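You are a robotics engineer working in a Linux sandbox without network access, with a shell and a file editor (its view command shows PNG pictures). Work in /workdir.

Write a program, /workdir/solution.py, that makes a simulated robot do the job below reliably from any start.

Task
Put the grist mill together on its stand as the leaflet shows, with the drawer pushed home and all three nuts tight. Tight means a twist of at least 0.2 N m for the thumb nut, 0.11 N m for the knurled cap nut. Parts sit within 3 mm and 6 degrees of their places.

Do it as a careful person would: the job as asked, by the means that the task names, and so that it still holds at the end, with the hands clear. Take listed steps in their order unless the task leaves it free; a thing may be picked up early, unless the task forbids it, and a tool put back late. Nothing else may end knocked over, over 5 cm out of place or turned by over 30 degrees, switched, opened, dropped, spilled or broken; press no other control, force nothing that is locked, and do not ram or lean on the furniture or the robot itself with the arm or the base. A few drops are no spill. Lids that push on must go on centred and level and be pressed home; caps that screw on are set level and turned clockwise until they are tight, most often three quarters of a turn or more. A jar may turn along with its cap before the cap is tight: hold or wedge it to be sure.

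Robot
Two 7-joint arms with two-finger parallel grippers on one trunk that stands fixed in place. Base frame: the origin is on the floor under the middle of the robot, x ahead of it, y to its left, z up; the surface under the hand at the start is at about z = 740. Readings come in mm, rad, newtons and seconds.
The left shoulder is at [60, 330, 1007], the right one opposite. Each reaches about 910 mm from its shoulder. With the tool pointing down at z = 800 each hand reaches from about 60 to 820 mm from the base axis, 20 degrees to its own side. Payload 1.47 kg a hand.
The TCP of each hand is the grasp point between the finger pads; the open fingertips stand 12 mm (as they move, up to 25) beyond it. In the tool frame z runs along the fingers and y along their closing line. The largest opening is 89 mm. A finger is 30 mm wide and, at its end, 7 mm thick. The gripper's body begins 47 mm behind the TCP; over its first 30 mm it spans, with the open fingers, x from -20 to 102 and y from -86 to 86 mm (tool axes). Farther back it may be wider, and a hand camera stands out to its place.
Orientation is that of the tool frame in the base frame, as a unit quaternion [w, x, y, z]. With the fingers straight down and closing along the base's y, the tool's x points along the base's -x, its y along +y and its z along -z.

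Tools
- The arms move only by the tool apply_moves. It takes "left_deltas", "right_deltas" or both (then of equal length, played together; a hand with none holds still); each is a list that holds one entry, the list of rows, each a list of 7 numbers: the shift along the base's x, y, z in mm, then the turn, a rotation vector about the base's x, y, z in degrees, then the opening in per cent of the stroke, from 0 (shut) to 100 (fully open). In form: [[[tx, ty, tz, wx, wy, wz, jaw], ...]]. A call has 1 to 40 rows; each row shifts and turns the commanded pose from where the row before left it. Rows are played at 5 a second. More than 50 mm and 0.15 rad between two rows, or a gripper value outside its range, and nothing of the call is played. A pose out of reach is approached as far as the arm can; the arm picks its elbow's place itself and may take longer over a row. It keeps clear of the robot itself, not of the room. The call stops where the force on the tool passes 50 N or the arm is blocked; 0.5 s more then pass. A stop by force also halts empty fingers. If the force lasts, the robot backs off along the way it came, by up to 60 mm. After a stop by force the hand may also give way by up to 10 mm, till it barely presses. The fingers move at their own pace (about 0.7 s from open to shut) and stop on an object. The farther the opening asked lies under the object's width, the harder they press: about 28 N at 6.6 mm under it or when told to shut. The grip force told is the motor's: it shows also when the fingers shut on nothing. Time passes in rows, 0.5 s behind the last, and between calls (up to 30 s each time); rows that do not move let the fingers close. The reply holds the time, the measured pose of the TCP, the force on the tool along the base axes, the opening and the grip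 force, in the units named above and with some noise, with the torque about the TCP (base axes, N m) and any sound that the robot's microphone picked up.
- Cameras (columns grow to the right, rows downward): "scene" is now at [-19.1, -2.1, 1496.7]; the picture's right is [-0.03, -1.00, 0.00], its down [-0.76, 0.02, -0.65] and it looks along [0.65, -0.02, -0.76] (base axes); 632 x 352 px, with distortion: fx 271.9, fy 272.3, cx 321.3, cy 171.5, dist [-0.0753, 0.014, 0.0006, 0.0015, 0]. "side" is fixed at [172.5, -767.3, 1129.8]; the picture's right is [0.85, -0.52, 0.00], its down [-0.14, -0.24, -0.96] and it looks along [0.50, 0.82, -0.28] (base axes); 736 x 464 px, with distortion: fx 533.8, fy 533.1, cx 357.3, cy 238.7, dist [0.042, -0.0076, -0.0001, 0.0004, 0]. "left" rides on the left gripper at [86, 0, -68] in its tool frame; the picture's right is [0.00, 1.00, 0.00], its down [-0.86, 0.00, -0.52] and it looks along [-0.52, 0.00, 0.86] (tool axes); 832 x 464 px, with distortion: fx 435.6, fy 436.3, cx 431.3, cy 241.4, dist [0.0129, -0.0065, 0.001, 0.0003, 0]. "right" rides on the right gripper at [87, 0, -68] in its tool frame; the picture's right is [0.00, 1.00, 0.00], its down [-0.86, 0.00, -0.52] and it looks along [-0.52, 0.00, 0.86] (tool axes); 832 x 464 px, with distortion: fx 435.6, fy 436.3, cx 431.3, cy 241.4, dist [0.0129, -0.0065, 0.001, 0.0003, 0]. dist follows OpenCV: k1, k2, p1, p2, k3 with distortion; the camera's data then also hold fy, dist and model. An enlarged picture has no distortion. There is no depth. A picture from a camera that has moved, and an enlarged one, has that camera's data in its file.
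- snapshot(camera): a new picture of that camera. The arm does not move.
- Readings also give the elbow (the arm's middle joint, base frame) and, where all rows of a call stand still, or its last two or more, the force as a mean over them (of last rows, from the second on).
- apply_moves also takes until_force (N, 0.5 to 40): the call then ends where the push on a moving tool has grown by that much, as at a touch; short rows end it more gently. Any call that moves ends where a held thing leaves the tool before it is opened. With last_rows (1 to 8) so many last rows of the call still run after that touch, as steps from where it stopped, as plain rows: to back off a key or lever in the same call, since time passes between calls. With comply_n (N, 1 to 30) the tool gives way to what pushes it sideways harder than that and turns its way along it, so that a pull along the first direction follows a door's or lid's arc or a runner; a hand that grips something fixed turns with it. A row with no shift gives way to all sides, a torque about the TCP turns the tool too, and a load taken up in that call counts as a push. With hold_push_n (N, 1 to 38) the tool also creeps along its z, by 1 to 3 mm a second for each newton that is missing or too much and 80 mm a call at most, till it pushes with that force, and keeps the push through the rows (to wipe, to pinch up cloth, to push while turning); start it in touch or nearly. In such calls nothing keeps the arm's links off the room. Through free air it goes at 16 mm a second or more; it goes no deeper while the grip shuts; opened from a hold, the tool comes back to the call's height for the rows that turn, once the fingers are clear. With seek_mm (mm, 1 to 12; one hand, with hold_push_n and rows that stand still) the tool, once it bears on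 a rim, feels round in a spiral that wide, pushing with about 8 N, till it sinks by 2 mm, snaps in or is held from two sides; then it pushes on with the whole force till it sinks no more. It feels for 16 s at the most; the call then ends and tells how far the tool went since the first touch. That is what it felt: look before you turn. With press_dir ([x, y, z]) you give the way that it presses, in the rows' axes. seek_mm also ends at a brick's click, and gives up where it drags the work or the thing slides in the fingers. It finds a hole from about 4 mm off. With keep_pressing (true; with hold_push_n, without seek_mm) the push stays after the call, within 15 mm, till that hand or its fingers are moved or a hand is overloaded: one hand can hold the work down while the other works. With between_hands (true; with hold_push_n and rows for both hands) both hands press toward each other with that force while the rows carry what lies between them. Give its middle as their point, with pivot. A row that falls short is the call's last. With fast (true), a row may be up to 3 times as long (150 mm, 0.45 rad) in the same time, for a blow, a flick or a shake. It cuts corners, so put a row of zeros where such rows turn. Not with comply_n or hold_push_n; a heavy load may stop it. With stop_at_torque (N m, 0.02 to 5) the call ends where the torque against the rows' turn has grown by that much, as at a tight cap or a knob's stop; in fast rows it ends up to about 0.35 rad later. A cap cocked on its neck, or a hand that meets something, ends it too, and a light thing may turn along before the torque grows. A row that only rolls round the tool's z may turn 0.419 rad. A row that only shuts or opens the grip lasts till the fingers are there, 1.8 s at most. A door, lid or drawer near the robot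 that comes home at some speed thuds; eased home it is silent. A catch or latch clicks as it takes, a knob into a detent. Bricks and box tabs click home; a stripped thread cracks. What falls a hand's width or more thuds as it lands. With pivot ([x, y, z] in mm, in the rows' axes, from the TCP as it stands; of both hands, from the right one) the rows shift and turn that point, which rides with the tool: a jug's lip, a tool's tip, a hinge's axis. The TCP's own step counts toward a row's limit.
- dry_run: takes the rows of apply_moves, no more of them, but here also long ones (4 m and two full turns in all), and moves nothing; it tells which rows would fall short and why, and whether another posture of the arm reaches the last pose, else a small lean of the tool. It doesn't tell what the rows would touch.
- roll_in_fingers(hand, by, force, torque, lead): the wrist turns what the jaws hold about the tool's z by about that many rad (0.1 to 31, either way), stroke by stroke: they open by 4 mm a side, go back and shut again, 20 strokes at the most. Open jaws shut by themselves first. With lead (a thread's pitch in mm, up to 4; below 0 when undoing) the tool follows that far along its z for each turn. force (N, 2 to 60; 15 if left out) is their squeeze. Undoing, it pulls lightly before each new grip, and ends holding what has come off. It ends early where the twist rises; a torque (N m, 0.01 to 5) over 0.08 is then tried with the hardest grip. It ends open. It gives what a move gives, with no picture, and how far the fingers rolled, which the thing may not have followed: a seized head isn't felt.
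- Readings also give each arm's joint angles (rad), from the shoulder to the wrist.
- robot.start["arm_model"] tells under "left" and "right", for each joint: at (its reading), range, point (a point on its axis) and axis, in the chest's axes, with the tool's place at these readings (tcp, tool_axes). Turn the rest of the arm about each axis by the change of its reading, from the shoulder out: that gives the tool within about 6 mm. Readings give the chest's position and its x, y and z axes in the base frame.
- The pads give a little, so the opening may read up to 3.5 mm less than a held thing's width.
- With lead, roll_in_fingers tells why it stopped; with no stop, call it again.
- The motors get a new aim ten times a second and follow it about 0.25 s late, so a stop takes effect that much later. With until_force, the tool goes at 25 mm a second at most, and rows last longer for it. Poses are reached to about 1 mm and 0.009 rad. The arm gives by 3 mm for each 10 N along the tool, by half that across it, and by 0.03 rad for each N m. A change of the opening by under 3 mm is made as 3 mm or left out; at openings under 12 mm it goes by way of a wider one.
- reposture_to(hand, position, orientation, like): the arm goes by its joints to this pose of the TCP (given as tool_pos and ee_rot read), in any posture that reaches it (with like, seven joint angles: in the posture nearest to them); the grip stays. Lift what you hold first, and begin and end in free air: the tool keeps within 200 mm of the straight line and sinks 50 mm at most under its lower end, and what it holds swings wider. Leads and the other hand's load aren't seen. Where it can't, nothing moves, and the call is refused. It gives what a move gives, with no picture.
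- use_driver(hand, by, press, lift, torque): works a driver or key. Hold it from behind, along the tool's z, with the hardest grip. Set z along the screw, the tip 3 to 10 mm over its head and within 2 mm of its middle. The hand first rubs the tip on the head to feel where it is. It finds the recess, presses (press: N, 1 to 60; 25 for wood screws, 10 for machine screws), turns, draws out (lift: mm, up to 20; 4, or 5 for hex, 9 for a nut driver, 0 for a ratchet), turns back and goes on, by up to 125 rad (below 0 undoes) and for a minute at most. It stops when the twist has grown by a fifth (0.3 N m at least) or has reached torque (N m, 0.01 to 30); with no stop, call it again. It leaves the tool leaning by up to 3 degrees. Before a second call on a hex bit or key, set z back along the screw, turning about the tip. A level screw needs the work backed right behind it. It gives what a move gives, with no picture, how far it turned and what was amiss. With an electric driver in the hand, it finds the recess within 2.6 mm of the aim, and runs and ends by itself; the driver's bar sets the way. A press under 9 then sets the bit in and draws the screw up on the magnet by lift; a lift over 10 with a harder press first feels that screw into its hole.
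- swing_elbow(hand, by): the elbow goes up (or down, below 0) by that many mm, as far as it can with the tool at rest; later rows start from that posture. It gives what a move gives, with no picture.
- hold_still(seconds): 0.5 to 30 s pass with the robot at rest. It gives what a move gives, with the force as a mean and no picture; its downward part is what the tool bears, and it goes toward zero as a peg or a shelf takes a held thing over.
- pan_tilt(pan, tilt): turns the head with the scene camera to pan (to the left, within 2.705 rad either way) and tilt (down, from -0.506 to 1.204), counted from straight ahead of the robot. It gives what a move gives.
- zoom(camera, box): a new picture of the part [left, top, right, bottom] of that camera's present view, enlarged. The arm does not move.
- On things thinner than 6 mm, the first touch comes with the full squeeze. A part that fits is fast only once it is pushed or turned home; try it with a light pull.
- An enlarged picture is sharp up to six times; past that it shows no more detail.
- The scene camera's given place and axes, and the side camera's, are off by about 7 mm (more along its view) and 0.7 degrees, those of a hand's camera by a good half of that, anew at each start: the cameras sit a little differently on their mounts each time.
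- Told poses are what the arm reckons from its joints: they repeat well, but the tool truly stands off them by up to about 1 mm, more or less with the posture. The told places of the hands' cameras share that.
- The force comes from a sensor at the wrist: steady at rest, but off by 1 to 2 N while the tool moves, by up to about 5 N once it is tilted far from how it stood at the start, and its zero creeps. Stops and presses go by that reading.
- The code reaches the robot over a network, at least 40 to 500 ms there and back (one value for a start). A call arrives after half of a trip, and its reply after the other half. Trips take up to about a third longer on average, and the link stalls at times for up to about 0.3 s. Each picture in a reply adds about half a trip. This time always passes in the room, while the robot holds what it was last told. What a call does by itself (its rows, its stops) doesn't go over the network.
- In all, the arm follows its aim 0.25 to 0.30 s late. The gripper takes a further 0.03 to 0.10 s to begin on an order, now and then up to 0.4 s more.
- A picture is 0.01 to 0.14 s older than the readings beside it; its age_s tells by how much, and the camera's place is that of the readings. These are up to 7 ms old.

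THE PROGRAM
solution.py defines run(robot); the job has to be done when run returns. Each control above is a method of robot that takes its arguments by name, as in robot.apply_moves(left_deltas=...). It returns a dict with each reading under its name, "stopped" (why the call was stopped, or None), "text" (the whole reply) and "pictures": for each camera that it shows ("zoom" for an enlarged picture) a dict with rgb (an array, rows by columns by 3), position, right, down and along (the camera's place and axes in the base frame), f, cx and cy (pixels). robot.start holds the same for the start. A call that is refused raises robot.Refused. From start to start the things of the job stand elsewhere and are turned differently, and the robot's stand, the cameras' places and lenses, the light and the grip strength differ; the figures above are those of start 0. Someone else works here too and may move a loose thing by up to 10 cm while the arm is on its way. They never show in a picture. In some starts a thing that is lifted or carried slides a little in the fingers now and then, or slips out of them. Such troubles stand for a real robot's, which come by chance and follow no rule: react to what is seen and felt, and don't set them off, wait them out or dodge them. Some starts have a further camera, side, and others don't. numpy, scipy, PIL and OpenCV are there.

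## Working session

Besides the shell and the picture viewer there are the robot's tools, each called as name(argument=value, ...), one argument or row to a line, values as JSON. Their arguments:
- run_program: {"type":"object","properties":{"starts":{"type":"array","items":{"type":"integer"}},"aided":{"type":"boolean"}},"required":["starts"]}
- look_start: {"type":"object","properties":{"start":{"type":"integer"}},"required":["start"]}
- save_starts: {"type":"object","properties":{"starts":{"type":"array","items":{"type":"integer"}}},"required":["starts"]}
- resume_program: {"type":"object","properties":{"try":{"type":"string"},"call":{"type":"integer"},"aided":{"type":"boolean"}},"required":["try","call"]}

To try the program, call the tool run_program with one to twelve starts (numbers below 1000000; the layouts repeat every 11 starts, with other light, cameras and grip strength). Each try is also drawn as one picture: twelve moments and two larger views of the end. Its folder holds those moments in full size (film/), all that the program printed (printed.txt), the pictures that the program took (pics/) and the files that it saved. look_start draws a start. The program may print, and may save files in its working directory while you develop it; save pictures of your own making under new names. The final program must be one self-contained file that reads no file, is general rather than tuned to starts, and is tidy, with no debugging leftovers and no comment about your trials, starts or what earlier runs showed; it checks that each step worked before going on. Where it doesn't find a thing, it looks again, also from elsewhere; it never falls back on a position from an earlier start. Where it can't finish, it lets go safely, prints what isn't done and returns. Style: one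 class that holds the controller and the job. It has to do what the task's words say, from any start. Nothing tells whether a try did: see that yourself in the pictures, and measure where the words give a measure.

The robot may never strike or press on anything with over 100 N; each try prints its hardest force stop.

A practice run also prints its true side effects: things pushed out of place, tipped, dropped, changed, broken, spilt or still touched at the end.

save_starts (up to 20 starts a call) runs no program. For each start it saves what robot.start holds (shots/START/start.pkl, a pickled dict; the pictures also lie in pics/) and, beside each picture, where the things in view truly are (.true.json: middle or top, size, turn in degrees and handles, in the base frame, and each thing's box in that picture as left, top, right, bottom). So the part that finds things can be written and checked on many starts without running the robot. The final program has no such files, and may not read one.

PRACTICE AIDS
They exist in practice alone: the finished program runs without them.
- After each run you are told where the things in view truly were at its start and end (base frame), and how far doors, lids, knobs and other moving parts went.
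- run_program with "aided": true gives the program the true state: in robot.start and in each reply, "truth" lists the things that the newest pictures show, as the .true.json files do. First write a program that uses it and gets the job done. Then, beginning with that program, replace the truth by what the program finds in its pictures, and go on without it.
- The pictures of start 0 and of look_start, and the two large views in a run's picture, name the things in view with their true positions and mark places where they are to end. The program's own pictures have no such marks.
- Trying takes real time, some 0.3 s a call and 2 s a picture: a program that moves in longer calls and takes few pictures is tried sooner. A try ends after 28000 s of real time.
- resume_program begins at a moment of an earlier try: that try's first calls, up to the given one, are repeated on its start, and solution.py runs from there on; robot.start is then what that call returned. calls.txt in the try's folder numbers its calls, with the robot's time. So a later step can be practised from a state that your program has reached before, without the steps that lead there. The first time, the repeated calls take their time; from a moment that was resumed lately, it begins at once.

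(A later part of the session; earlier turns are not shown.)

```bash
cd /workdir; wc -l src/*.py; cat src/a_geo.py src/b_solids.py
```

```text
  157 src/a_geo.py
  132 src/b_solids.py
  174 src/c_models.py
  171 src/d_vision.py
  195 src/e_plan.py
  183 src/f_find.py
  314 src/g_mill.py
  495 src/h_job.py
    4 src/z_run.py
 1825 total
import contextlib
import functools
import itertools
import math

import cv2
import numpy as np
from scipy.optimize import milp
from scipy.spatial.transform import Rotation

SIDES = {"left": 1, "right": -1}
OTHER = {"left": "right", "right": "left"}


class Trouble(Exception):
    """Something didn't go as planned."""


class Record:
    """A bundle of named values."""

    def __init__(self, **values):
        vars(self).update(values)


# ---------------------------------------------------------------- poses (4 x 4, mm, degrees)

def shift(x=0.0, y=0.0, z=0.0):
    pose = np.eye(4)
    pose[:3, 3] = x, y, z
    return pose


def spin(vector):
    pose = np.eye(4)
    pose[:3, :3] = cv2.Rodrigues(np.radians(np.array(vector, float)))[0]
    return pose


def turn(yaw):
    return spin([0, 0, yaw])


def spin_onto(a, b):
    """The shortest turn that takes one direction to another."""
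    axis = np.cross(a, b)
    size = np.linalg.norm(axis) + 1e-12
    return spin(axis / size * math.degrees(math.atan2(size, np.dot(a, b))))


def upright(x, y, z, yaw=0.0):
    return shift(x, y, z) @ turn(yaw)


def inverse(pose):
    return np.linalg.inv(pose)


def carry(pose, points):
    return np.asarray(points, float) @ pose[:3, :3].T + pose[:3, 3]


def yaw_of(pose):
    return math.degrees(math.atan2(pose[1, 0], pose[0, 0]))


def tilt_of(pose):
    return math.degrees(math.acos(np.clip(pose[2, 2], -1, 1)))


def standing(pose):
    return tilt_of(pose) < 1


def wrap(angle, period=360.0):
    return (angle + period / 2) % period - period / 2


def rotation_between(a, b):
    return Rotation.from_matrix(b[:3, :3] @ a[:3, :3].T).as_rotvec(degrees=True)


def rolled_as(pose, other):
    """The pose, rolled about its own z to lie nearest to the other."""
    return pose @ turn(yaw_of(inverse(pose) @ other))


def hand_down(yaw=0.0, lean=0.0):
    """Fingers down, the camera looking along yaw; a positive lean lowers the camera."""
    return turn(yaw) @ spin([0, 180 - lean, 0])


# ---------------------------------------------------------------- arm kinematics

WRIST_REACH = 722


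def wrist_of(tools):
    return tools[:, :3, 3] - 247 * tools[:, :3, 2]


def arm_from(model, start):
    chest = np.array(start["chest axes"], float).T
    origin = np.array(start["chest position"], float)
    points, axes = np.array(model["point"]) @ chest.T + origin, np.array(model["axis"]) @ chest.T
    axes /= np.linalg.norm(axes, axis=1)[:, None]
    tool = shift(*(chest @ model["tcp"] + origin))
    tool[:3, :3] = Rotation.from_matrix(chest @ np.array(model["tool_axes"]).T).as_matrix()
    twists = np.zeros((7, 4, 4))
    twists[:, :3, :3], twists[:, :3, 3] = np.cross(np.eye(3), axes[:, None]), np.cross(points, axes)
    return Record(at=np.array(model["at"]), range=np.array(model["range"]), tool=tool, points=points, axes=axes, twists=twists)


def forward(arm, joints):
    """Tool poses, joint points and joint axes for rows of joint angles."""
    angles = (np.atleast_2d(joints) - arm.at)[..., None, None]
    frames = np.eye(4) + np.sin(angles) * arm.twists + (1 - np.cos(angles)) * (arm.twists @ arm.twists)
    for k in range(1, 7):
        frames[:, k] = frames[:, k - 1] @ frames[:, k]
    points, axes = (np.einsum("njab,jb->nja", frames[..., :3, :3], vectors) for vectors in (arm.points, arm.axes))
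    return frames[:, 6] @ arm.tool, points + frames[..., :3, 3], axes


def solve(arm, poses, seeds, rounds=25):
    """Joint angles near the seeds for each pose, and whether they reach it. The wrist roll is left unbounded."""
    joints, reached = np.array(seeds, float), np.zeros(len(poses), bool)
    active = np.flatnonzero(np.linalg.norm(wrist_of(poses) - arm.points[0], axis=1) < WRIST_REACH)
    for _ in range(rounds):
        if not len(active):
            break
        goals, (tools, points, axes) = poses[active], forward(arm, joints[active])
        twist = Rotation.from_matrix(goals[:, :3, :3] @ tools[:, :3, :3].transpose(0, 2, 1)).as_rotvec()
        error = np.hstack([(goals[:, :3, 3] - tools[:, :3, 3]) / 300, twist])
        reached[active] = np.abs(error).max(1) < 1e-3
        jacobian = np.concatenate([np.cross(axes, tools[:, None, :3, 3] - points) / 300, axes], 2)
        gram = jacobian.transpose(0, 2, 1) @ jacobian + 1e-3 * np.eye(6)
        step = (jacobian @ np.linalg.solve(gram, error[..., None]))[..., 0]
        joints[active] += step * np.minimum(1, 0.4 / (np.abs(step).max(1, keepdims=True) + 1e-9))
        joints[:, :6] = np.clip(joints[:, :6], arm.range[:6, 0] + 0.1, arm.range[:6, 1] - 0.1)
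        active = active[~reached[active]]
    return joints, reached


def postures(arm, poses, swivel=0.0):
    """Elbow-up joint angles for each pose, and whether they reach it."""
    poses = np.asarray(poses).reshape(-1, 4, 4)
    wrists = wrist_of(poses) - arm.points[0]
    rest = forward(arm, [0, 0, 0, 2, 0, 1.2, 0])[1][0, 4] - arm.points[0]
    bearing = np.arctan2(wrists[:, 1], wrists[:, 0]) - math.atan2(rest[1], rest[0])
    seeds = np.tile([0, 0.1, swivel, 2, 0, 1.0, 0], (len(poses), 1))
    seeds[:, 0] = np.radians(wrap(np.degrees(bearing))) * arm.axes[0, 2] - swivel * np.sign(arm.axes[0, 2] * arm.axes[2, 2])
    tools, _, axes = forward(arm, seeds)
    across = np.cross(tools[:, :3, 1], poses[:, :3, 1])
    seeds[:, 6] = np.arctan2((across * axes[:, 6]).sum(1), (tools[:, :3, 1] * poses[:, :3, 1]).sum(1))
    joints, reached = solve(arm, poses, seeds)
    joints[:, 6] = wrap(joints[:, 6], 2 * math.pi)
    return joints, reached


# ---------------------------------------------------------------- solids and outlines

BOTH = (1, -1)


def block(x0, x1, y0, y1, z0, z1):
    return Record(pose=shift((x0 + x1) / 2, (y0 + y1) / 2, (z0 + z1) / 2), radii=None,
                  half=np.abs([x1 - x0, y1 - y0, z1 - z0]) / 2)


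def tube(z0, z1, outer, inner=0.0, x=0.0, y=0.0):
    """An upright tube; outer and inner are radii, or pairs of radii (foot, top)."""
    radii = np.array([np.broadcast_to(outer, 2), np.broadcast_to(inner, 2)], float)
    return Record(pose=shift(x, y, (z0 + z1) / 2), radii=radii,
                  half=np.array([radii.max(), radii.max(), (z1 - z0) / 2]))


def moved(pose, solids):
    return [Record(pose=pose @ s.pose, radii=s.radii, half=s.half) for s in solids]


def rod(a, b, radius):
    return moved(shift(*a) @ spin_onto([0, 0, 1], b - a), [tube(-radius, np.linalg.norm(b - a) + radius, radius)])


def solids_of(parts):
    return [solid for part in parts for solid in moved(part.pose, part.kind.solids)]


@functools.lru_cache(maxsize=None)
def symmetries(kind):
    """The turns that leave a part as it is."""
    flips = [np.eye(4)] + kind.reversible * [shift(z=kind.hull[:, 2].max()) @ spin([180, 0, 0])]
    return np.array([turn(angle) @ flip for flip in flips for angle in range(0, 360, kind.period or 15)])


def distance(solids, points):
    """Signed distance from each point to the nearest solid."""
    nearest = np.full(points.shape[:-1], 1e3)
    for solid in solids:
        x, y, z = np.moveaxis((points - solid.pose[:3, 3]) @ solid.pose[:3, :3], -1, 0)
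        if solid.radii is None:
            excess = [np.abs(x) - solid.half[0], np.abs(y) - solid.half[1]]
        else:
            radius, share = np.hypot(x, y), np.clip(z / solid.half[2] / 2 + 0.5, 0, 1)
            outer, inner = (low + (high - low) * share for low, high in solid.radii)
            excess = [np.maximum(radius - outer, np.where(inner > 0, inner - radius, -1e3))]
        excess = np.array(excess + [np.abs(z) - solid.half[2]])
        nearest = np.minimum(nearest, np.sqrt((np.maximum(excess, 0) ** 2).sum(0)) + np.minimum(excess.max(0), 0))
    return nearest


def skin(solids, spacing):
    """Points all over the solids' surfaces."""
    points = []
    for solid in solids:
        ticks = [np.linspace(-half, half, math.ceil(2 * half / spacing) + 1) for half in solid.half]
        if solid.radii is None:
            grid = np.stack(np.meshgrid(*ticks), -1).reshape(-1, 3)
            local = grid[(np.abs(grid) > solid.half - 1e-6).any(1)]
        else:
            local = np.vstack([circle(radius, z, count=max(12, 3 * len(ticks[0])))[:, :3]
                               for radius, z in zip(np.linspace(*solid.radii[0], len(ticks[2])), ticks[2])])
        points.append(carry(solid.pose, local))
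    return np.vstack(points)


def extent(kind, pose):
    """The middle of a model and its radius about that."""
    points = carry(pose, kind.hull)
    middle = (points.max(0) + points.min(0)) / 2
    return middle, np.linalg.norm(points - middle, axis=1).max()


def circle(radius, z, x=0.0, y=0.0, count=36, arc=(0, 360)):
    """Edge samples, each a point and the stretch of edge that it stands for."""
    span = math.radians(arc[1] - arc[0]) / count
    angle = math.radians(arc[0]) + (np.arange(count) + 0.5) * span
    cos, sin, zero = radius * np.cos(angle), radius * np.sin(angle), 0 * angle
    return np.stack([x + cos, y + sin, z + zero, -sin * span, cos * span, zero], 1)


def lines(corners, count=12, closed=False):
    corners = np.array(corners, float)
    ends = np.roll(corners, -1, 0) if closed else corners[1:]
    share = np.linspace(0.1, 0.9, count)[:, None]
    return np.vstack([np.hstack([a + share * (b - a), np.tile((b - a) / count, (count, 1))]) for a, b in zip(corners, ends)])


def placed(pose, samples):
    return np.hstack([carry(pose, samples[:, :3]), samples[:, 3:] @ pose[:3, :3].T])


def oblong(x0, x1, y0, y1, z, count=16):
    return lines([(x0, y0, z), (x1, y0, z), (x1, y1, z), (x0, y1, z)], count, True)


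def hexagon(flats, z, phase=0.0):
    angle = np.radians(phase + 60 * np.arange(6))
    radius = flats / math.sqrt(3)
    return np.stack([radius * np.cos(angle), radius * np.sin(angle), z + 0 * angle], 1)


def hex_prism(flats, z0, z1):
    return np.vstack([lines(ends, 10) for ends in zip(hexagon(flats, z0), hexagon(flats, z1))]
                     + [lines(hexagon(flats, z1), 3, True)])


def shape(solids, edges, rods=(), reversible=False, **traits):
    """A model: solids to hide and to touch, edge samples, and rods (radii, z0, z1, x, y) that show silhouettes."""
    return Record(solids=list(solids), edges=np.vstack(edges), rods=[(*rod, 0, 0)[:5] for rod in rods],
                  hull=skin(solids, 4), reversible=reversible, **traits)


def outline(model, eye):
    """The model's edge samples and the silhouettes of its rods, for an eye given in the model's frame."""
    samples = [model.edges]
    for radii, z0, z1, x, y in model.rods:
        foot, top = np.broadcast_to(radii, 2)
        cos = (foot + (top - foot) * (eye[2] - z0) / (z1 - z0)) / (math.hypot(eye[0] - x, eye[1] - y) + 1e-6)
        for side in BOTH if abs(cos) < 1 else ():
            angle = math.atan2(eye[1] - y, eye[0] - x) + side * math.acos(cos)
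            ends = [(x + radius * math.cos(angle), y + radius * math.sin(angle), z) for radius, z in ((foot, z0), (top, z1))]
            samples.append(lines(ends, int(5 + (z1 - z0) / 5)))
    return np.vstack(samples)


def lying(kind, pose, floor):
    """The pose, raised or lowered till the model's lowest point is at the floor."""
    return shift(z=floor - carry(pose, kind.hull)[:, 2].min()) @ pose
```

```bash
cd /workdir; cat src/c_models.py
```

```text
# ---------------------------------------------------------------- the parts, each with its origin under its axis

def grips(width, floor, height, yaws=(0,), places=((0, 0),), fits=True, flat=False):
    """Ways to pinch a part, each along the y of a frame: the fingertips bear on it at about that height and stay above floor.

    A grip that isn't good enough to fit the part with still serves to move it about the table.
    """
    return [Record(width=width, frame=upright(x, y, height, yaw), depth=height - floor, fits=fits, flat=flat)
            for x, y in places for yaw in yaws]


def tilts(*angles, about=(0, 1, 0)):
    """Ways other than upright in which a part can lie."""
    return [spin(angle * np.array(about)) for angle in angles]


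WARM, COOL = 1, -1
STUD = 66.0
HEX_YAWS = (0, 15, 30, 45)
ALL_YAWS = range(0, 180, 15)

STAND_POSTS = [tube(0, 8, 12, 8.2)] + [tube(0, 112, 4, 0, 0, s * STUD) for s in BOTH]
STAND = shape(
    [block(-54, 54, -82, 82, -8, 0), block(-68, 54, -81, 81, -58, -52), *STAND_POSTS]
    + [block(-52, 52, s * 43.4, s * 79.5, -52, -8) for s in BOTH],
    [oblong(-54, 54, -82, 82, 0, 24), circle(11.4, 8), circle(9.1, 8)]
    + [circle(5.35, 0, 19.5 * x, 19.5 * y, 14) for x, y in ((1, 0), (-1, 0), (0, 1), (0, -1))]
    + [circle(2.9, 113, 0, s * STUD, 10) for s in BOTH],
    [(3.95, 3, 99, 0, s * STUD) for s in BOTH], tint=WARM, period=360)

KNOB = shift(-47.5, 0, 22) @ spin([0, -90, 0])
DRAWER = shape(
    [block(-47.5, 47.5, s * 39.3, s * 42.2, 0, 39.6) for s in BOTH]
    + [block(s * 44.5, s * 47.5, -42, 42, 0, 39.6) for s in BOTH] + [block(-47, 47, -42, 42, 0, 3)]
    + moved(KNOB, [tube(0, 9, 5), tube(9, 19, 8.7)]),
    [oblong(-47.5, 47.5, -42.2, 42.2, 39.6), oblong(-44.3, 44.5, -39.3, 39.3, 39.6), oblong(-47.5, 47.5, -42.2, 42.2, 0),
     placed(KNOB, np.vstack([circle(8.3, 19.3, count=48), circle(8.9, 9)] + [lines([(0, s * 8.9, 9), (0, s * 8.9, 18)]) for s in BOTH]))]
    + [lines([(x, y, 0), (x, y, 39.6)], 6) for x in (-47.3, 47.3) for y in (-42, 42)],
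    tint=WARM, period=360, rests=tilts(180, 90) + tilts(90, -90, about=(1, 0, 0)),
    grips=grips(3, 20, 30, (0, 180), [(-25, 40.7), (-25, -40.7)], flat=True) + grips(84.4, 12, 20, (0, 180), fits=False)
    + grips(3, 20, 30, (0, 180), [(20, 40.7), (20, -40.7)], fits=False) + grips(3, 20, 30, (90, 270), [(46, 0)], fits=False))

SIEVE = shape(
    [tube(0, 10.5, 28, 25.5), tube(0, 2.6, 28, 12.65)],
    [circle(28, 10.5), circle(25.5, 10.5), circle(12.65, 2.6), circle(12.65, 0), circle(28, 0)], [(28, 0, 10.5)],
    tint=COOL, period=0, rests=tilts(180, 90), grips=grips(56, 1.3, 6))

BUSH = shape(
    [tube(8, 15.3, 10.95, 6.2), tube(0, 8, 7.85, 6.2), tube(14.8, 16, 10.35, (6.2, 7.3))],
    [circle(10.95, 15.3), circle(7.3, 16), circle(6.1, 14.8), circle(10.95, 8), circle(7.85, 0.5), circle(6.3, 0)],
    [(10.95, 8, 15), (7.85, 1, 8)], tint=WARM, period=0, rests=tilts(180, 90, 67), grips=grips(21.9, 9.3, 12.3))

SPINDLE = shape(
    [tube(0, 15, 6), tube(15, 19, 10), tube(19, 67, 7.2), tube(67, 117, 6), tube(117, 126.4, 4.1), tube(126.4, 136, 3)],
    [circle(10, 19), circle(10, 15), circle(5.7, 116.6, count=18), circle(2, 136, count=8), circle(5.7, 0, count=18),
     hex_prism(14, 19, 67), hex_prism(8, 117, 126.4)], [(6, 1, 15), (6, 67, 116), (3, 127, 135)],
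    tint=COOL, period=60, rests=tilts(92), grips=grips(12, 70, 88, HEX_YAWS) + grips(12, 97, 107, HEX_YAWS, fits=False))

CONE = shape(
    [tube(0, 7, 18.6, 7), tube(7, 22, (18.6, 11.8), 7)],
    [lines(hexagon(14.45, 22), 10, True), lines(hexagon(14.45, 0), 10, True), circle(11.8, 22), circle(18.8, 6), circle(18.8, 0)],
    [(18.9, 0, 6), ((18.8, 11.9), 7, 22)], tint=COOL, period=60, rests=tilts(180, 116), grips=grips(37.6, 1.0, 4, HEX_YAWS))

WORM = shape(
    [tube(0, 24, 10.5, 7)] + [tube(z - 1, z + 1, 13.5, 7) for z in (3, 15.5)],
    [lines(hexagon(14.45, z), 10, True) for z in (0.2, 23.8)] + [circle(10.5, 23.8), circle(10.5, 0.2), circle(13.9, 16.5)],
    [(10.5, 0, 24)], tint=COOL, period=60, reversible=True, rests=tilts(90), grips=grips(27.8, 2, 12, HEX_YAWS))

HOUSING = shape(
    [tube(0, 35.9, 33.3, 28.7), tube(19, 23, 33, 22.9)] + [block(s * 31, s * 79.6, -12, 12, 0, 7) for s in BOTH],
    [circle(radius, 35.9, count=22, arc=(start + 13, start + 167)) for radius in (33.3, 28.7) for start in (90, 270)]
    + [circle(22.9, 23), circle(33.3, 0), circle(28.7, 0)] + [circle(4.2, 7, s * STUD, 0, 16) for s in BOTH]
    + [lines([(s * 33, 12, z), (s * 79.6, 12, z), (s * 79.6, -12, z), (s * 33, -12, z)]) for s in BOTH for z in (0, 7)],
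    [(33.3, 8, 26)], tint=WARM, period=180, rests=tilts(180) + [spin([0, s * 16, 0]) @ spin([90, 0, 0]) for s in BOTH],
    grips=grips(66.6, 9, 20, ALL_YAWS) + grips(24, 0.7, 3.5, (0, 180), [(58, 0)], fits=False)
    + grips(8.8, 25, 31, (90, 270), [(28.9, 0)], fits=False))

RING = shape(
    [tube(0, 22, 28.45, (19, 24.9))] + [block(-5.4, 5.4, s * 27, s * 33, 5.9, 12.2) for s in BOTH],
    [circle(28.45, 22), circle(24.9, 22), circle(28.45, 0), circle(20.5, 0)]
    + [lines([(-5.4, s * 28, z), (-5.4, s * 33, z), (5.4, s * 33, z), (5.4, s * 28, z)], 6)
       for s in BOTH for z in (5.9, 12.2)],
    [(28.45, 0, 22)], tint=COOL, period=180, rests=tilts(180, 90), grips=grips(56.9, 13.3, 17.5, ALL_YAWS))

HOPPER = shape(
    [tube(0, 10, 32, 29.15), tube(10, 36, (32, 49), (29.15, 47.4)), tube(36, 47, 49, 47.4)],
    [circle(49, 47, count=48), circle(47.4, 47, count=48), circle(32, 0), circle(29.15, 0), circle(49, 36)],
    [(49, 36, 47), (32, 0, 10), ((32, 49), 10, 36)], tint=COOL, period=0, rests=tilts(180, 90, 65),
    grips=grips(4, 38, 42.5, (0, 180), [(0, 47)]) + grips(64, 0.7, 2, fits=False))

SLEEVE = shape(
    [tube(0, 83.6, 8, 4.5)], [circle(8, 83.1, count=24), circle(4.5, 82.6, count=24), circle(8, 0, count=24)],
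    [(8, 0, 83)], tint=0, period=0, reversible=True, rests=tilts(90), grips=grips(16, 62, 73) + grips(16, 40, 50, fits=False))

BAR = shape(
    [block(-80, 80, -14, 14, 0, 7.7)],
    [oblong(-79.9, 79.9, -13.9, 13.9, z) for z in (0, 7.7)] + [circle(8.4, 7.7, count=24)]
    + [circle(4.5, 7.7, s * STUD, 0, 16) for s in BOTH],
    tint=WARM, period=180, reversible=True, rests=[],
    grips=grips(28, 0.5, 4, flat=True) + grips(28, 0.5, 4, (0, 180), [(45, 0)], fits=False))

NUT = shape(
    [tube(4, 13, 13, 4.1), tube(0, 4, 9.9, 4.1)],
    [circle(12.8, 13), circle(4.1, 13, count=24), circle(13.3, 3.9), circle(9.9, 0), circle(4.1, 0, count=24)],
    [(13.35, 4, 12), (9.9, 0, 4)], tint=WARM, period=0, rests=tilts(180, 90), grips=grips(26.6, 3, 8))

CRANK = shape(
    [tube(0, 10, 11, 4), block(8, 76, -7, 7, 2.5, 7), tube(7, 24, (7, 10), 0, 70), tube(24, 38, 11.3, 0, 70)],
    [circle(11, 10), circle(11, 0), circle(11.35, 33.2, 70)] + [lines(hexagon(8.4, z, 30), 6, True) for z in (0, 10)]
    + [lines([(9, 7.1, z), (75.8, 7.1, z), (75.8, -7.1, z), (9, -7.1, z)], 14) for z in (2.5, 6.5)],
    [(11, 0, 10), ((7, 8), 9, 16, 70, 0), ((8, 11.3), 16, 22, 70, 0), (11.35, 23, 33, 70, 0)], tint=COOL, period=360,
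    rests=tilts(-159) + tilts(79, -79, about=(1, 0, 0)),
    grips=grips(14, 1.0, 4.5, (0, 180), [(30, 0)], flat=True) + grips(22, 1.0, 5, (0, 160, 180, 200), fits=False)
    + grips(22.6, 21, 29, range(0, 360, 30), [(70, 0)], fits=False))

CAP = shape(
    [tube(3.6, 13.7, 10.6), tube(0, 3.6, 7.85, 3.2)],
    [circle(10.4, 13.7), circle(11, 3.6), circle(7.85, 0), circle(3.5, 0, count=18)], [(11, 3.6, 12.7), (7.85, 0, 3.6)],
    tint=WARM, period=0, rests=tilts(180, 90, 50), grips=grips(22, 3, 8))

TABLE = 740.0
STAND_HEIGHT = 58.0

# The room as it lies round the stand: the side wall, the leaning leaflet and the next bench's things.
WALL = 560.0
FURNITURE = ([block(135 + 12 * step, 330, 95, WALL, -58, -28 + 30 * step) for step in range(7)]
             + [block(-170, 150, -900, -487, -58, 0), block(150, 400, -900, -590, -58, 170),
                block(400, 450, -900, WALL, -58, 190), block(-12, 12, -103, 103, -58, -52)])
DRAWER_LANE = block(-188, -54, -68, 68, -58, 0)

# The rack that the long parts come on, and their places on it.
RACK_SLOTS = [(BAR, upright(0, 0, 16)), (SLEEVE, upright(-60, 56, 8)), (SLEEVE, upright(-10, 56, 8)),
              (SPINDLE, upright(50, 56, 8, 90))]
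RACK = shape(
    [block(-90, 90, -28, 82.6, 0, 8), tube(8, 23, 14, 0, 50, 56)] + [block(x - 3, x + 3, -19, 19, 8, 16) for x in (-40, 40)],
    [oblong(-90, 90, -28, 82.6, 8, 48)] + [placed(slot, kind.edges) for kind, slot in RACK_SLOTS[:3]], tint=0, period=360)


def layer(height):
    return block(0, 1300, -1000, 900, TABLE, TABLE + height)


def step(name, kind, seat, free, stop=0.0, press=3.0, pitch=0.0, torque=0.0):
    """A part's seat on the stand, and the heights over it at which the part comes free and at which the hand stops.

    The hand presses so much farther to feel the seat. A nut rests at the stop until it is screwed down.
    """
    return Record(name=name, kind=kind, seat=seat, free=free, stop=stop, press=press, pitch=pitch, torque=torque)


CRANK_YAW = -30
LEAFLET = [
    step("drawer", DRAWER, upright(-4, 0, -52), 45),
    step("sieve ring", SIEVE, upright(0, 0, 0), 8),
    step("lower bush", BUSH, upright(0, 0, 0), 11, stop=2.5, press=5),
    step("spindle", SPINDLE, upright(0, 0, 1), 15),
    step("cone burr", CONE, upright(0, 0, 20), 117),
    step("feed worm", WORM, upright(0, 0, 42), 95),
    step("burr housing", HOUSING, upright(0, 0, 0, 90), 137),
    step("ring burr", RING, upright(0, 0, 23, 90), 113),
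    step("hopper", HOPPER, upright(0, 0, 36), 101),
    step("left sleeve", SLEEVE, upright(0, STUD, 8), 105, stop=16, press=0),
    step("right sleeve", SLEEVE, upright(0, -STUD, 8), 105, stop=16, press=0),
    step("bridge bar", BAR, upright(0, 0, 92, 90), 45),
    step("left thumb nut", NUT, upright(0, STUD, 100), 13, stop=7.5, pitch=1.25, torque=0.33),
    step("right thumb nut", NUT, upright(0, -STUD, 100), 13, stop=7.5, pitch=1.25, torque=0.33),
    step("upper bush", BUSH, upright(0, 0, 92), 45),
    step("crank", CRANK, upright(0, 0, 117, CRANK_YAW), 20),
    step("cap nut", CAP, upright(0, 0, 127), 10, stop=6.3, pitch=1.0, torque=0.2),
]
ROTOR = (SPINDLE, CONE, WORM, CRANK)
LANKY = (SPINDLE, SLEEVE)
```

```bash
cd /workdir; cat src/d_vision.py src/e_plan.py
```

```text
# ---------------------------------------------------------------- fitting models to pictures

SEEN = 0.3


def view_of(picture):
    """A picture without distortion, with its camera's pose and lens."""
    camera = shift(*picture["position"])
    camera[:3, :3] = Rotation.from_matrix(np.stack([picture[k] for k in ("right", "down", "along")], 1)).as_matrix()
    lens = np.array([[picture["f"], 0, picture["cx"]], [0, picture.get("fy", picture["f"]), picture["cy"]], [0, 0, 1]])
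    rgb = np.ascontiguousarray(picture["rgb"])
    if "dist" in picture:
        rgb = cv2.undistort(rgb, lens, np.array(picture["dist"], float))
    image = np.log(cv2.GaussianBlur(rgb.astype(np.float32), (0, 0), 0.9) + 25)
    return Record(rgb=rgb, image=image, lens=lens, camera=camera, screens=[], slopes={})


def project(view, points, camera=None):
    local = carry(inverse(view.camera if camera is None else camera), points) @ view.lens.T
    return local[..., :2] / np.maximum(local[..., 2:], 1.0)


def magnification(view, point):
    """Pixels per mm at a point."""
    return view.lens[0, 0] / max(30.0, (point - view.camera[:3, 3]) @ view.camera[:3, 2])


def sample(image, pixels):
    flat = pixels.reshape(-1, 2).astype(np.float32)
    padded = np.resize(flat, (-(-len(flat) // 1000) * 1000, 2)).reshape(-1, 1000, 2)
    values = cv2.remap(image, padded, None, cv2.INTER_LINEAR, borderMode=cv2.BORDER_REPLICATE)
    return values.reshape(-1, image.shape[2])[:len(flat)].reshape(*pixels.shape[:-1], -1)


def hidden(solids, points, eye):
    """Which points the solids hide from the eye."""
    rays = eye - points
    length = np.linalg.norm(rays, axis=1, keepdims=True)
    rays, blocked = rays / length, np.zeros(len(points), bool)
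    for solid in solids:
        start, heading = (points - solid.pose[:3, 3]) @ solid.pose[:3, :3], rays @ solid.pose[:3, :3] + 1e-9
        crossings = np.stack([(side * solid.half - start) / heading for side in BOTH])
        enter = np.maximum(crossings.min(0).max(1), 0.8)
        leave = np.minimum(crossings.max(0).min(1), length[:, 0] - 30)
        near = np.flatnonzero((leave > enter) & ~blocked)
        steps = enter[near, None] + (leave - enter)[near, None] * np.linspace(0, 1, 24) ** 1.5
        blocked[near] = (distance([solid], points[near, None] + rays[near, None] * steps[..., None]) < -0.25).any(1)
    return blocked


def visible_edges(view, model, pose):
    """Place in the model's frame, pixel, image normal and length in pixels of each edge sample that the view shows."""
    eye = view.camera[:3, 3]
    samples = outline(model, carry(inverse(pose), eye))
    points = carry(pose, samples[:, :3])
    pixels = project(view, points)
    tangents = 10 * (project(view, carry(pose, samples[:, :3] + 0.1 * samples[:, 3:])) - pixels)
    lengths = np.linalg.norm(tangents, axis=1) + 1e-9
    shown = ((pixels > 6) & (pixels < np.array(view.image.shape[1::-1]) - 7)).all(1)
    shown[shown] = ~hidden(moved(pose, model.solids) + view.screens, points[shown], eye)
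    return samples[shown, :3], pixels[shown], (tangents[:, ::-1] * [1, -1] / lengths[:, None])[shown], lengths[shown]


def slopes(view, blur):
    """Each pixel's edge direction as a doubled angle, of length about one on any clear edge."""
    blur = 0.7 * 1.4 ** max(0, round(math.log(blur / 0.7, 1.4)))
    if blur not in view.slopes:
        smooth = cv2.GaussianBlur(view.image, (0, 0), blur)
        gx, gy = (cv2.Sobel(smooth, -1, dx, 1 - dx) * (blur + 0.7) / 4 for dx in (1, 0))
        xx, xy, yy = (gx * gx).sum(2), (gx * gy).sum(2), (gy * gy).sum(2)
        view.slopes[blur] = np.stack([xx - yy, 2 * xy], 2) / (xx + yy + 0.15 ** 2)[..., None]
    return view.slopes[blur]


def doubled(normals):
    return np.stack([normals[:, 0] ** 2 - normals[:, 1] ** 2, 2 * normals[:, 0] * normals[:, 1]], 1)


def search(views, model, poses, reach, rise=0):
    """The poses, each slid by up to reach and raised by up to rise (mm) to suit the pictures' edges, the best first."""
    scale = max(magnification(view, poses[0][:3, 3]) for view in views)
    stride = max(1 / scale, reach / 10)
    ticks = np.arange(-math.ceil(reach / stride), math.ceil(reach / stride) + 1) * stride
    slides = np.stack(np.meshgrid(ticks, ticks, np.arange(0, rise + 0.1, 2 * stride)), -1).reshape(-1, 3)
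    found = []
    for pose in poses:
        scores, count = np.zeros(len(slides)), 12
        for view in views:
            points, pixels, normals, _ = visible_edges(view, model, pose)
            if len(points) >= 12:
                middle = carry(pose, points.mean(0))
                step = stride * magnification(view, middle)
                moves = np.round((project(view, middle + slides) - project(view, middle)) / step)
                _, first, index = np.unique(moves @ [1e4, 1], return_index=True, return_inverse=True)
                edges = sample(slopes(view, 0.6 * step), pixels + step * moves[first, None])
                scores += np.einsum("gpk,pk->g", edges, doubled(normals))[index]
                count += len(points)
        found.append((scores.max() / count, shift(*slides[scores.argmax()]) @ pose if count > 12 else pose))
    return [pose for _, pose in sorted(found, key=lambda pair: -pair[0])]


def nearest_edges(view, pixels, normals, reach):
    """Offset and weight of the likeliest edge within reach (pixels) of each sample."""
    offsets = np.arange(-math.ceil(reach) - 1, math.ceil(reach) + 1.1, 0.5)
    along = normals[:, ::-1] * [1, -1]
    centres = pixels[:, None] + offsets[:, None] * normals[:, None]
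    change = sum(sample(view.image, centres + (step * along + normals)[:, None])
                 - sample(view.image, centres + (step * along - normals)[:, None]) for step in (-2, 0, 2))
    strength = np.linalg.norm(change, axis=-1) / 3
    before, middle, after = strength[:, :-2], strength[:, 1:-1], strength[:, 2:]
    peaks = np.where((middle >= before) & (middle > after), middle, 0)
    best = (np.sqrt(peaks) * np.exp(-(offsets[1:-1] / reach) ** 2)).argmax(1)
    rows = np.arange(len(pixels))
    a, b, c = before[rows, best], middle[rows, best], after[rows, best]
    found = offsets[1:-1][best] + 0.25 * np.clip((a - c) / np.minimum(a - 2 * b + c, -1e-6), -1, 1)
    return found, np.clip((peaks[rows, best] - 0.03) / 0.09, 0, 1)


def least_squares(residuals, start, weights, scale, prior):
    """Robust Gauss-Newton; prior holds each unknown's spread about zero."""
    values, prior = np.array(start, float), np.maximum(prior, 1e-4)
    for _ in range(4):
        now = residuals(values)
        jacobian = np.stack([(residuals(values + 0.01 * unit) - now) / 0.01 for unit in np.eye(len(values))], 1)
        trust = weights / (1 + (now / scale) ** 2) ** 2
        normal = jacobian.T @ (jacobian * trust[:, None]) + np.diag(prior ** -2.0)
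        values -= np.linalg.solve(normal, jacobian.T @ (trust * now) + values * prior ** -2.0)
    return values


def nudge(values):
    return shift(*values[:3]) @ spin(values[3:])


def match_edges(view, model, pose, reach):
    """The model's visible edge samples with the picture's edges that lie within reach (mm); None if too few show."""
    points, pixels, normals, lengths = visible_edges(view, model, pose)
    if len(points) < 12:
        return None
    scale = magnification(view, carry(pose, points.mean(0)))
    reach = max(2.0 / scale, reach)
    offsets, clarity = nearest_edges(view, pixels, normals, reach * scale)
    return Record(view=view, points=points, pixels=pixels + offsets[:, None] * normals, normals=normals, scale=scale, reach=reach,
                  lengths=lengths / scale, clarity=clarity, weights=clarity * 20 / len(points) / (0.08 + 0.15 / scale) ** 2)


def misfit(match, pose, camera=None):
    """How far (mm) each matched edge sample lies beside its edge."""
    return ((project(match.view, carry(pose, match.points), camera) - match.pixels) * match.normals).sum(1) / match.scale


def refine(views, model, pose, spread, frame=None, reaches=(1.5, 1.0, 0.6, 0.4)):
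    """Lay the model on the pictures' edges, moving it about a frame by about the spread (three mm, three degrees).

    The score is the share of its edges that the pictures bear out; the evidence weighs their length against the rest's.
    """
    frame = pose if frame is None else frame
    inner, values = inverse(frame) @ pose, np.zeros(6)
    for reach in reaches:
        matches = [match for match in (match_edges(view, model, pose, reach) for view in views) if match]
        if not matches:
            return Record(kind=model, pose=pose, score=0.0, evidence=-np.inf)
        values = least_squares(lambda v: np.concatenate([misfit(match, frame @ nudge(v) @ inner) for match in matches]), values,
                               np.concatenate([match.weights for match in matches]), matches[0].reach / 2, spread)
        pose = frame @ nudge(values) @ inner
    slack = 0.25 if len(views) == 1 else 0.45
    support = np.concatenate([match.clarity * np.exp(-(misfit(match, pose) / (slack + 0.7 / match.scale)) ** 2) for match in matches])
    return Record(kind=model, pose=pose, score=float(support.mean()), matches=matches,
                  evidence=np.concatenate([match.lengths for match in matches]) @ (support - SEEN) / len(matches))


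# ---------------------------------------------------------------- the hand's shape and the room it needs

FULL_OPENING = 89.0
CAMERA_IN_TOOL = shift(86.5, 0, -67.5) @ spin([0, -31.15, 0]) @ turn(90)
MARGINS = (0, 2, 4, 7, 11, 16, 24)
MAP_CORNER, MAP_SIZE = np.array([100, -950]), (1100, 1750)
LINK_RADIUS = 55
LOW = 60
HOVER = 60.0
TRUNK = [block(-100, 10, -45, 45, 0, 1600)] + [tube(0, 1080, 65, 0, 60, s * 330) for s in BOTH]
HAND_CENTRES = np.array([(0, 0, -150), (80, 0, -85), (0, 0, -20)])


def fingertip(width):
    """How far the fingertips stand beyond the TCP."""
    return math.sqrt(55 ** 2 - (width / 2 - 8.5) ** 2) - 29.6


def fingers(width, tip):
    half = width / 2
    return [block(-15, 15, s * half, s * (half + thick), tip - back, tip - front)
            for s in BOTH for thick, front, back in ((7, 0, 10), (13, 10, 40))]


def hand_body(width):
    tip, half = fingertip(width), width / 2
    links = [block(-across, across, s * inner, s * outer, tip - back, tip - front) for s in BOTH
             for across, inner, outer, front, back in ((15, half + 4, half + 24, 37, 72), (8, half + 20, half + 40, 48, 85),
                                                       (8, 45, half + 50, 58, 105))]
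    return links + [block(-23, 30, -52, 52, -80, -47), block(-37, 37, -52, 52, -150, -80), tube(-260, -150, 42),
                    block(-56, -32, -17, 17, -120, -83), block(82, 112, -14, 14, -98, -66),
                    block(36, 62, -7, 7, -128, -102), block(62, 90, -7, 7, -112, -86)]


@functools.lru_cache(maxsize=None)
def hand_points(width, shut_to):
    """Points on the hand; the fourth column is 0 for those that may come close to what lies under them."""
    return np.vstack([np.insert(skin(fingers(width, fingertip(shut_to)), 6), 3, 0, 1),
                      np.insert(skin(hand_body(width), 11), 3, 1, 1)])


def opening_for(width):
    return min(FULL_OPENING, round(width + 14))


def grip_pose(grip, lean):
    """The tool in the part's frame, with the middle of the pads' lowest stretch on the grip's point."""
    sin, cos = math.sin(math.radians(abs(lean))), math.cos(math.radians(lean))
    across = min(30, grip.depth / max(sin, 1e-9)) / 2
    on_pad = shift(np.sign(lean) * (15 - across), 0, fingertip(grip.width) - (grip.depth - across * sin) / cos)
    return grip.frame @ hand_down(0, lean) @ inverse(on_pad)


def grips_offered(part):
    """The grips on a part; if it lies, those with about a level closing line, each tipped about that line to face upward."""
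    if standing(part.pose):
        return part.kind.grips
    floor, offered = carry(part.pose, part.kind.hull)[:, 2].min(), {}
    frames = [(grip, part.pose @ one @ grip.frame) for grip in part.kind.grips for one in symmetries(part.kind)]
    frames.sort(key=lambda pair: abs(pair[1][2, 1]))
    for grip, frame in frames:
        slope, tipped = abs(frame[2, 1]), math.degrees(math.atan2(frame[2, 0], frame[2, 2]))
        depth = min(8, frame[2, 3] - floor - 1.2 - slope * (grip.width / 2 + 14))
        if slope < abs(frames[0][1][2, 1]) + 0.3 and depth > 1.5:
            tipped_grip = Record(**{**vars(grip), "frame": grip.frame @ spin([0, tipped, 0]), "depth": depth})
            offered.setdefault((grip, round(tipped / 30) % 12), tipped_grip)
    return list(offered.values())


def can_pinch(kind, grip, hold, entry):
    """Whether the open hand gets to a hold from so far back along its fingers, and shuts there, without meeting the part."""
    wide, shut = (hand_points(width, grip.width)[:, :3] for width in (opening_for(grip.width), grip.width + 2))
    return distance(kind.solids, carry(hold, np.vstack([wide, wide - [0, 0, entry], shut]))).min() > 0.3


def clamped(in_hand, grip):
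    """A held part's pose in the tool; flat faces lie midway between the jaws and parallel to them."""
    if not grip.flat:
        return in_hand
    frame = in_hand @ grip.frame
    (x, y, z), normal = frame[:3, 3], frame[:3, 1] * np.sign(frame[1, 1])
    return shift(x, 0, z) @ spin_onto(normal, [0, 1, 0]) @ shift(-x, -y, -z) @ in_hand


def placings(kind, hold, points, spots):
    """Poses in which a part in some hold can be let go at the spots, as nearly upright as the table lets the hand, with costs."""
    middle, releases = shift(*extent(kind, np.eye(4))[0] * [1, 1, 0]), []
    axis = hold[:3, 1] * [1, 1, 0] / np.hypot(*hold[:2, 1])
    for tip in {s * tip for tip in (0, 20, 35, 50, 65, 80, 90, 120, 150, 180) for s in BOTH}:
        pose = lying(kind, middle @ spin(tip * axis) @ inverse(middle), 0)
        drop = max(0, 0.4 - (carry(pose @ hold, points[:, :3])[:, 2] - 4 * points[:, 3]).min())
        if drop < 8:
            releases.append((abs(tip) / 2 + drop, shift(z=drop) @ pose))
    releases.sort(key=lambda release: release[0])
    turns = [one for one in symmetries(kind) if one[2, 2] > 0][::2 if kind.period == 0 else 1]
    return [(cost + spot.cost, spot.pose @ one @ pose) for cost, pose in releases[:3] for spot in spots for one in turns]


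def viewpoint(point, yaw, lean, reach):
    """The tool pose from which its camera looks at a point from that far away."""
    pose = hand_down(yaw, lean)
    return shift(*(point - carry(pose @ CAMERA_IN_TOOL, [0, 0, reach]))) @ pose


def terrain(solids, wall):
    """Maps of the solids' height over the table, widened by each margin and by a link's radius; the tall solids; the wall's y."""
    heights = np.zeros(MAP_SIZE, np.uint8)
    skins = [(skin([solid], 5 if solid.radii is not None else 1e3), solid) for solid in solids]
    for points, solid in sorted(skins, key=lambda pair: pair[0][:, 2].max()):
        top = int(np.clip(points[:, 2].max() - TABLE + 0.3, 0, 255))
        corners = np.round((points[:, :2] - MAP_CORNER)[:, ::-1]).astype(np.int32)
        if solid.radii is not None and solid.radii[1].min() > 20 and solid.pose[2, 2] > 0.99:
            outer, inner = solid.radii[0].max(), solid.radii[1].min()
            centre = np.round((solid.pose[:2, 3] - MAP_CORNER)[::-1]).astype(int)
            cv2.circle(heights, tuple(map(int, centre)), round((outer + inner) / 2), top, round(outer - inner))
        else:
            cv2.fillConvexPoly(heights, cv2.convexHull(corners), top)
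    maps = [heights]
    for growth in np.diff(MARGINS):
        maps.append(cv2.dilate(maps[-1], cv2.getStructuringElement(cv2.MORPH_ELLIPSE, (2 * growth + 1,) * 2)))
    low = cv2.dilate(np.minimum(heights, LOW), np.ones((2 * LINK_RADIUS + 1,) * 2, np.uint8))
    return Record(maps=maps, low=low, tall=[solid for points, solid in skins if points[:, 2].max() > TABLE + LOW], wall=wall)


def map_cells(points):
    x, y = (np.clip(points[..., k] - MAP_CORNER[k] + 0.5, 0, MAP_SIZE[k] - 1).astype(int) for k in (0, 1))
    return x * MAP_SIZE[1] + y


def hand_clearance(room, tools, points):
    """For each tool pose, the widest margin that its points keep from the terrain and the wall; -1 if they touch."""
    world = points[:, :3] @ tools[:, :3, :3].transpose(0, 2, 1) + tools[:, None, :3, 3]
    cells, height, beside = map_cells(world), world[..., 2] - TABLE, room.wall - 8 - world[..., 1].max(1)
    clearance = np.full(len(tools), -1)
    for margin, heights in zip(MARGINS, room.maps):
        clearance[(height - margin * points[:, 3] > heights.ravel()[cells]).all(1) & (beside > margin)] = margin
    return clearance


def lift_for(room, part):
    """How far a part has to rise to be clear of what stands within its outline."""
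    points = carry(part.pose, part.kind.hull)
    within = points.mean(0) + np.linspace(0, 1, 5)[:, None, None] * (points - points.mean(0))
    return max(HOVER, TABLE + room.maps[1].ravel()[map_cells(within)].max() + 15 - points[:, 2].min())


def arm_solids(arm, joints):
    tools, points, _ = forward(arm, joints)
    shoulder, elbow, wrist = points[0, [1, 3, 5]]
    return rod(shoulder, elbow, 60) + rod(elbow, wrist, 55) + moved(tools[0], [block(-70, 125, -100, 100, -310, 30)])


def arm_clearance(room, arm, joints):
    """For each row of joint angles, how far the links stay from the terrain and the wall, and they and the hand from the robot."""
    tools, points, axes = forward(arm, joints)
    elbow, wrist = points[:, 3], points[:, 5]
    links = [(elbow, 55 * axes[:, 3]), (wrist, 42 * axes[:, 5])]
    links += [(elbow + share * (wrist - elbow), 30 * axes[:, 3]) for share in (0.3, 0.55, 0.8)]
    centres = np.stack([point + side * across for side in (-1, 0, 1) for point, across in links], 1)
    hand = HAND_CENTRES @ tools[:, :3, :3].transpose(0, 2, 1) + tools[:, None, :3, 3]
    gaps = np.hstack([distance(room.tall, centres), distance(arm.keep_out, np.hstack([centres, hand])),
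                      centres[..., 2] - TABLE - room.low.ravel()[map_cells(centres)], room.wall - centres[..., 1]])
    return gaps.min(1) - LINK_RADIUS


def posture_cost(joints):
    """How near the arm is to being stretched out or to the end of its wrist roll."""
    roll = np.abs(joints[:, 6])
    return 10 * np.maximum(0.8 - joints[:, 3], 0) + 4 * np.maximum(roll - 2.6, 0) + np.where(roll > 2.96, np.inf, 0)


def clearance_cost(clearance):
    return np.where(clearance < 2, np.inf, np.interp(clearance, (2, 4, 7, 11, 16), (9, 4, 1.5, 0.4, 0)))


def stances(room, arm, tools, points, lift):
    """What it costs to take each of some tool poses, by room and reach, and the posture that far above it."""
    flat = tools.reshape(-1, 4, 4)
    least = clearance_cost(hand_clearance(room, flat, points))
    costs, joints = np.full(len(flat), np.inf), np.zeros((len(flat), 7))
    for swivel in (0, 0.5, -0.5, 1.0, -1.0):
        trial = np.flatnonzero(least + abs(swivel) + 0.5 < costs)
        if not len(trial):
            break
        high, reached = postures(arm, shift(z=lift) @ flat[trial], swivel)
        low, also = solve(arm, flat[trial], high, 12)
        trial, high, low = (values[reached & also] for values in (trial, high, low))
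        if len(trial):
            gap = arm_clearance(room, arm, np.vstack([high, low])).reshape(2, -1).min(0)
            total = least[trial] + np.maximum(posture_cost(high), posture_cost(low)) + abs(swivel) + clearance_cost((gap - 8) / 2)
            better = total < costs[trial]
            costs[trial[better]], joints[trial[better]] = total[better], high[better]
    return costs.reshape(tools.shape[:-2]), joints.reshape(*tools.shape[:-2], 7)
```

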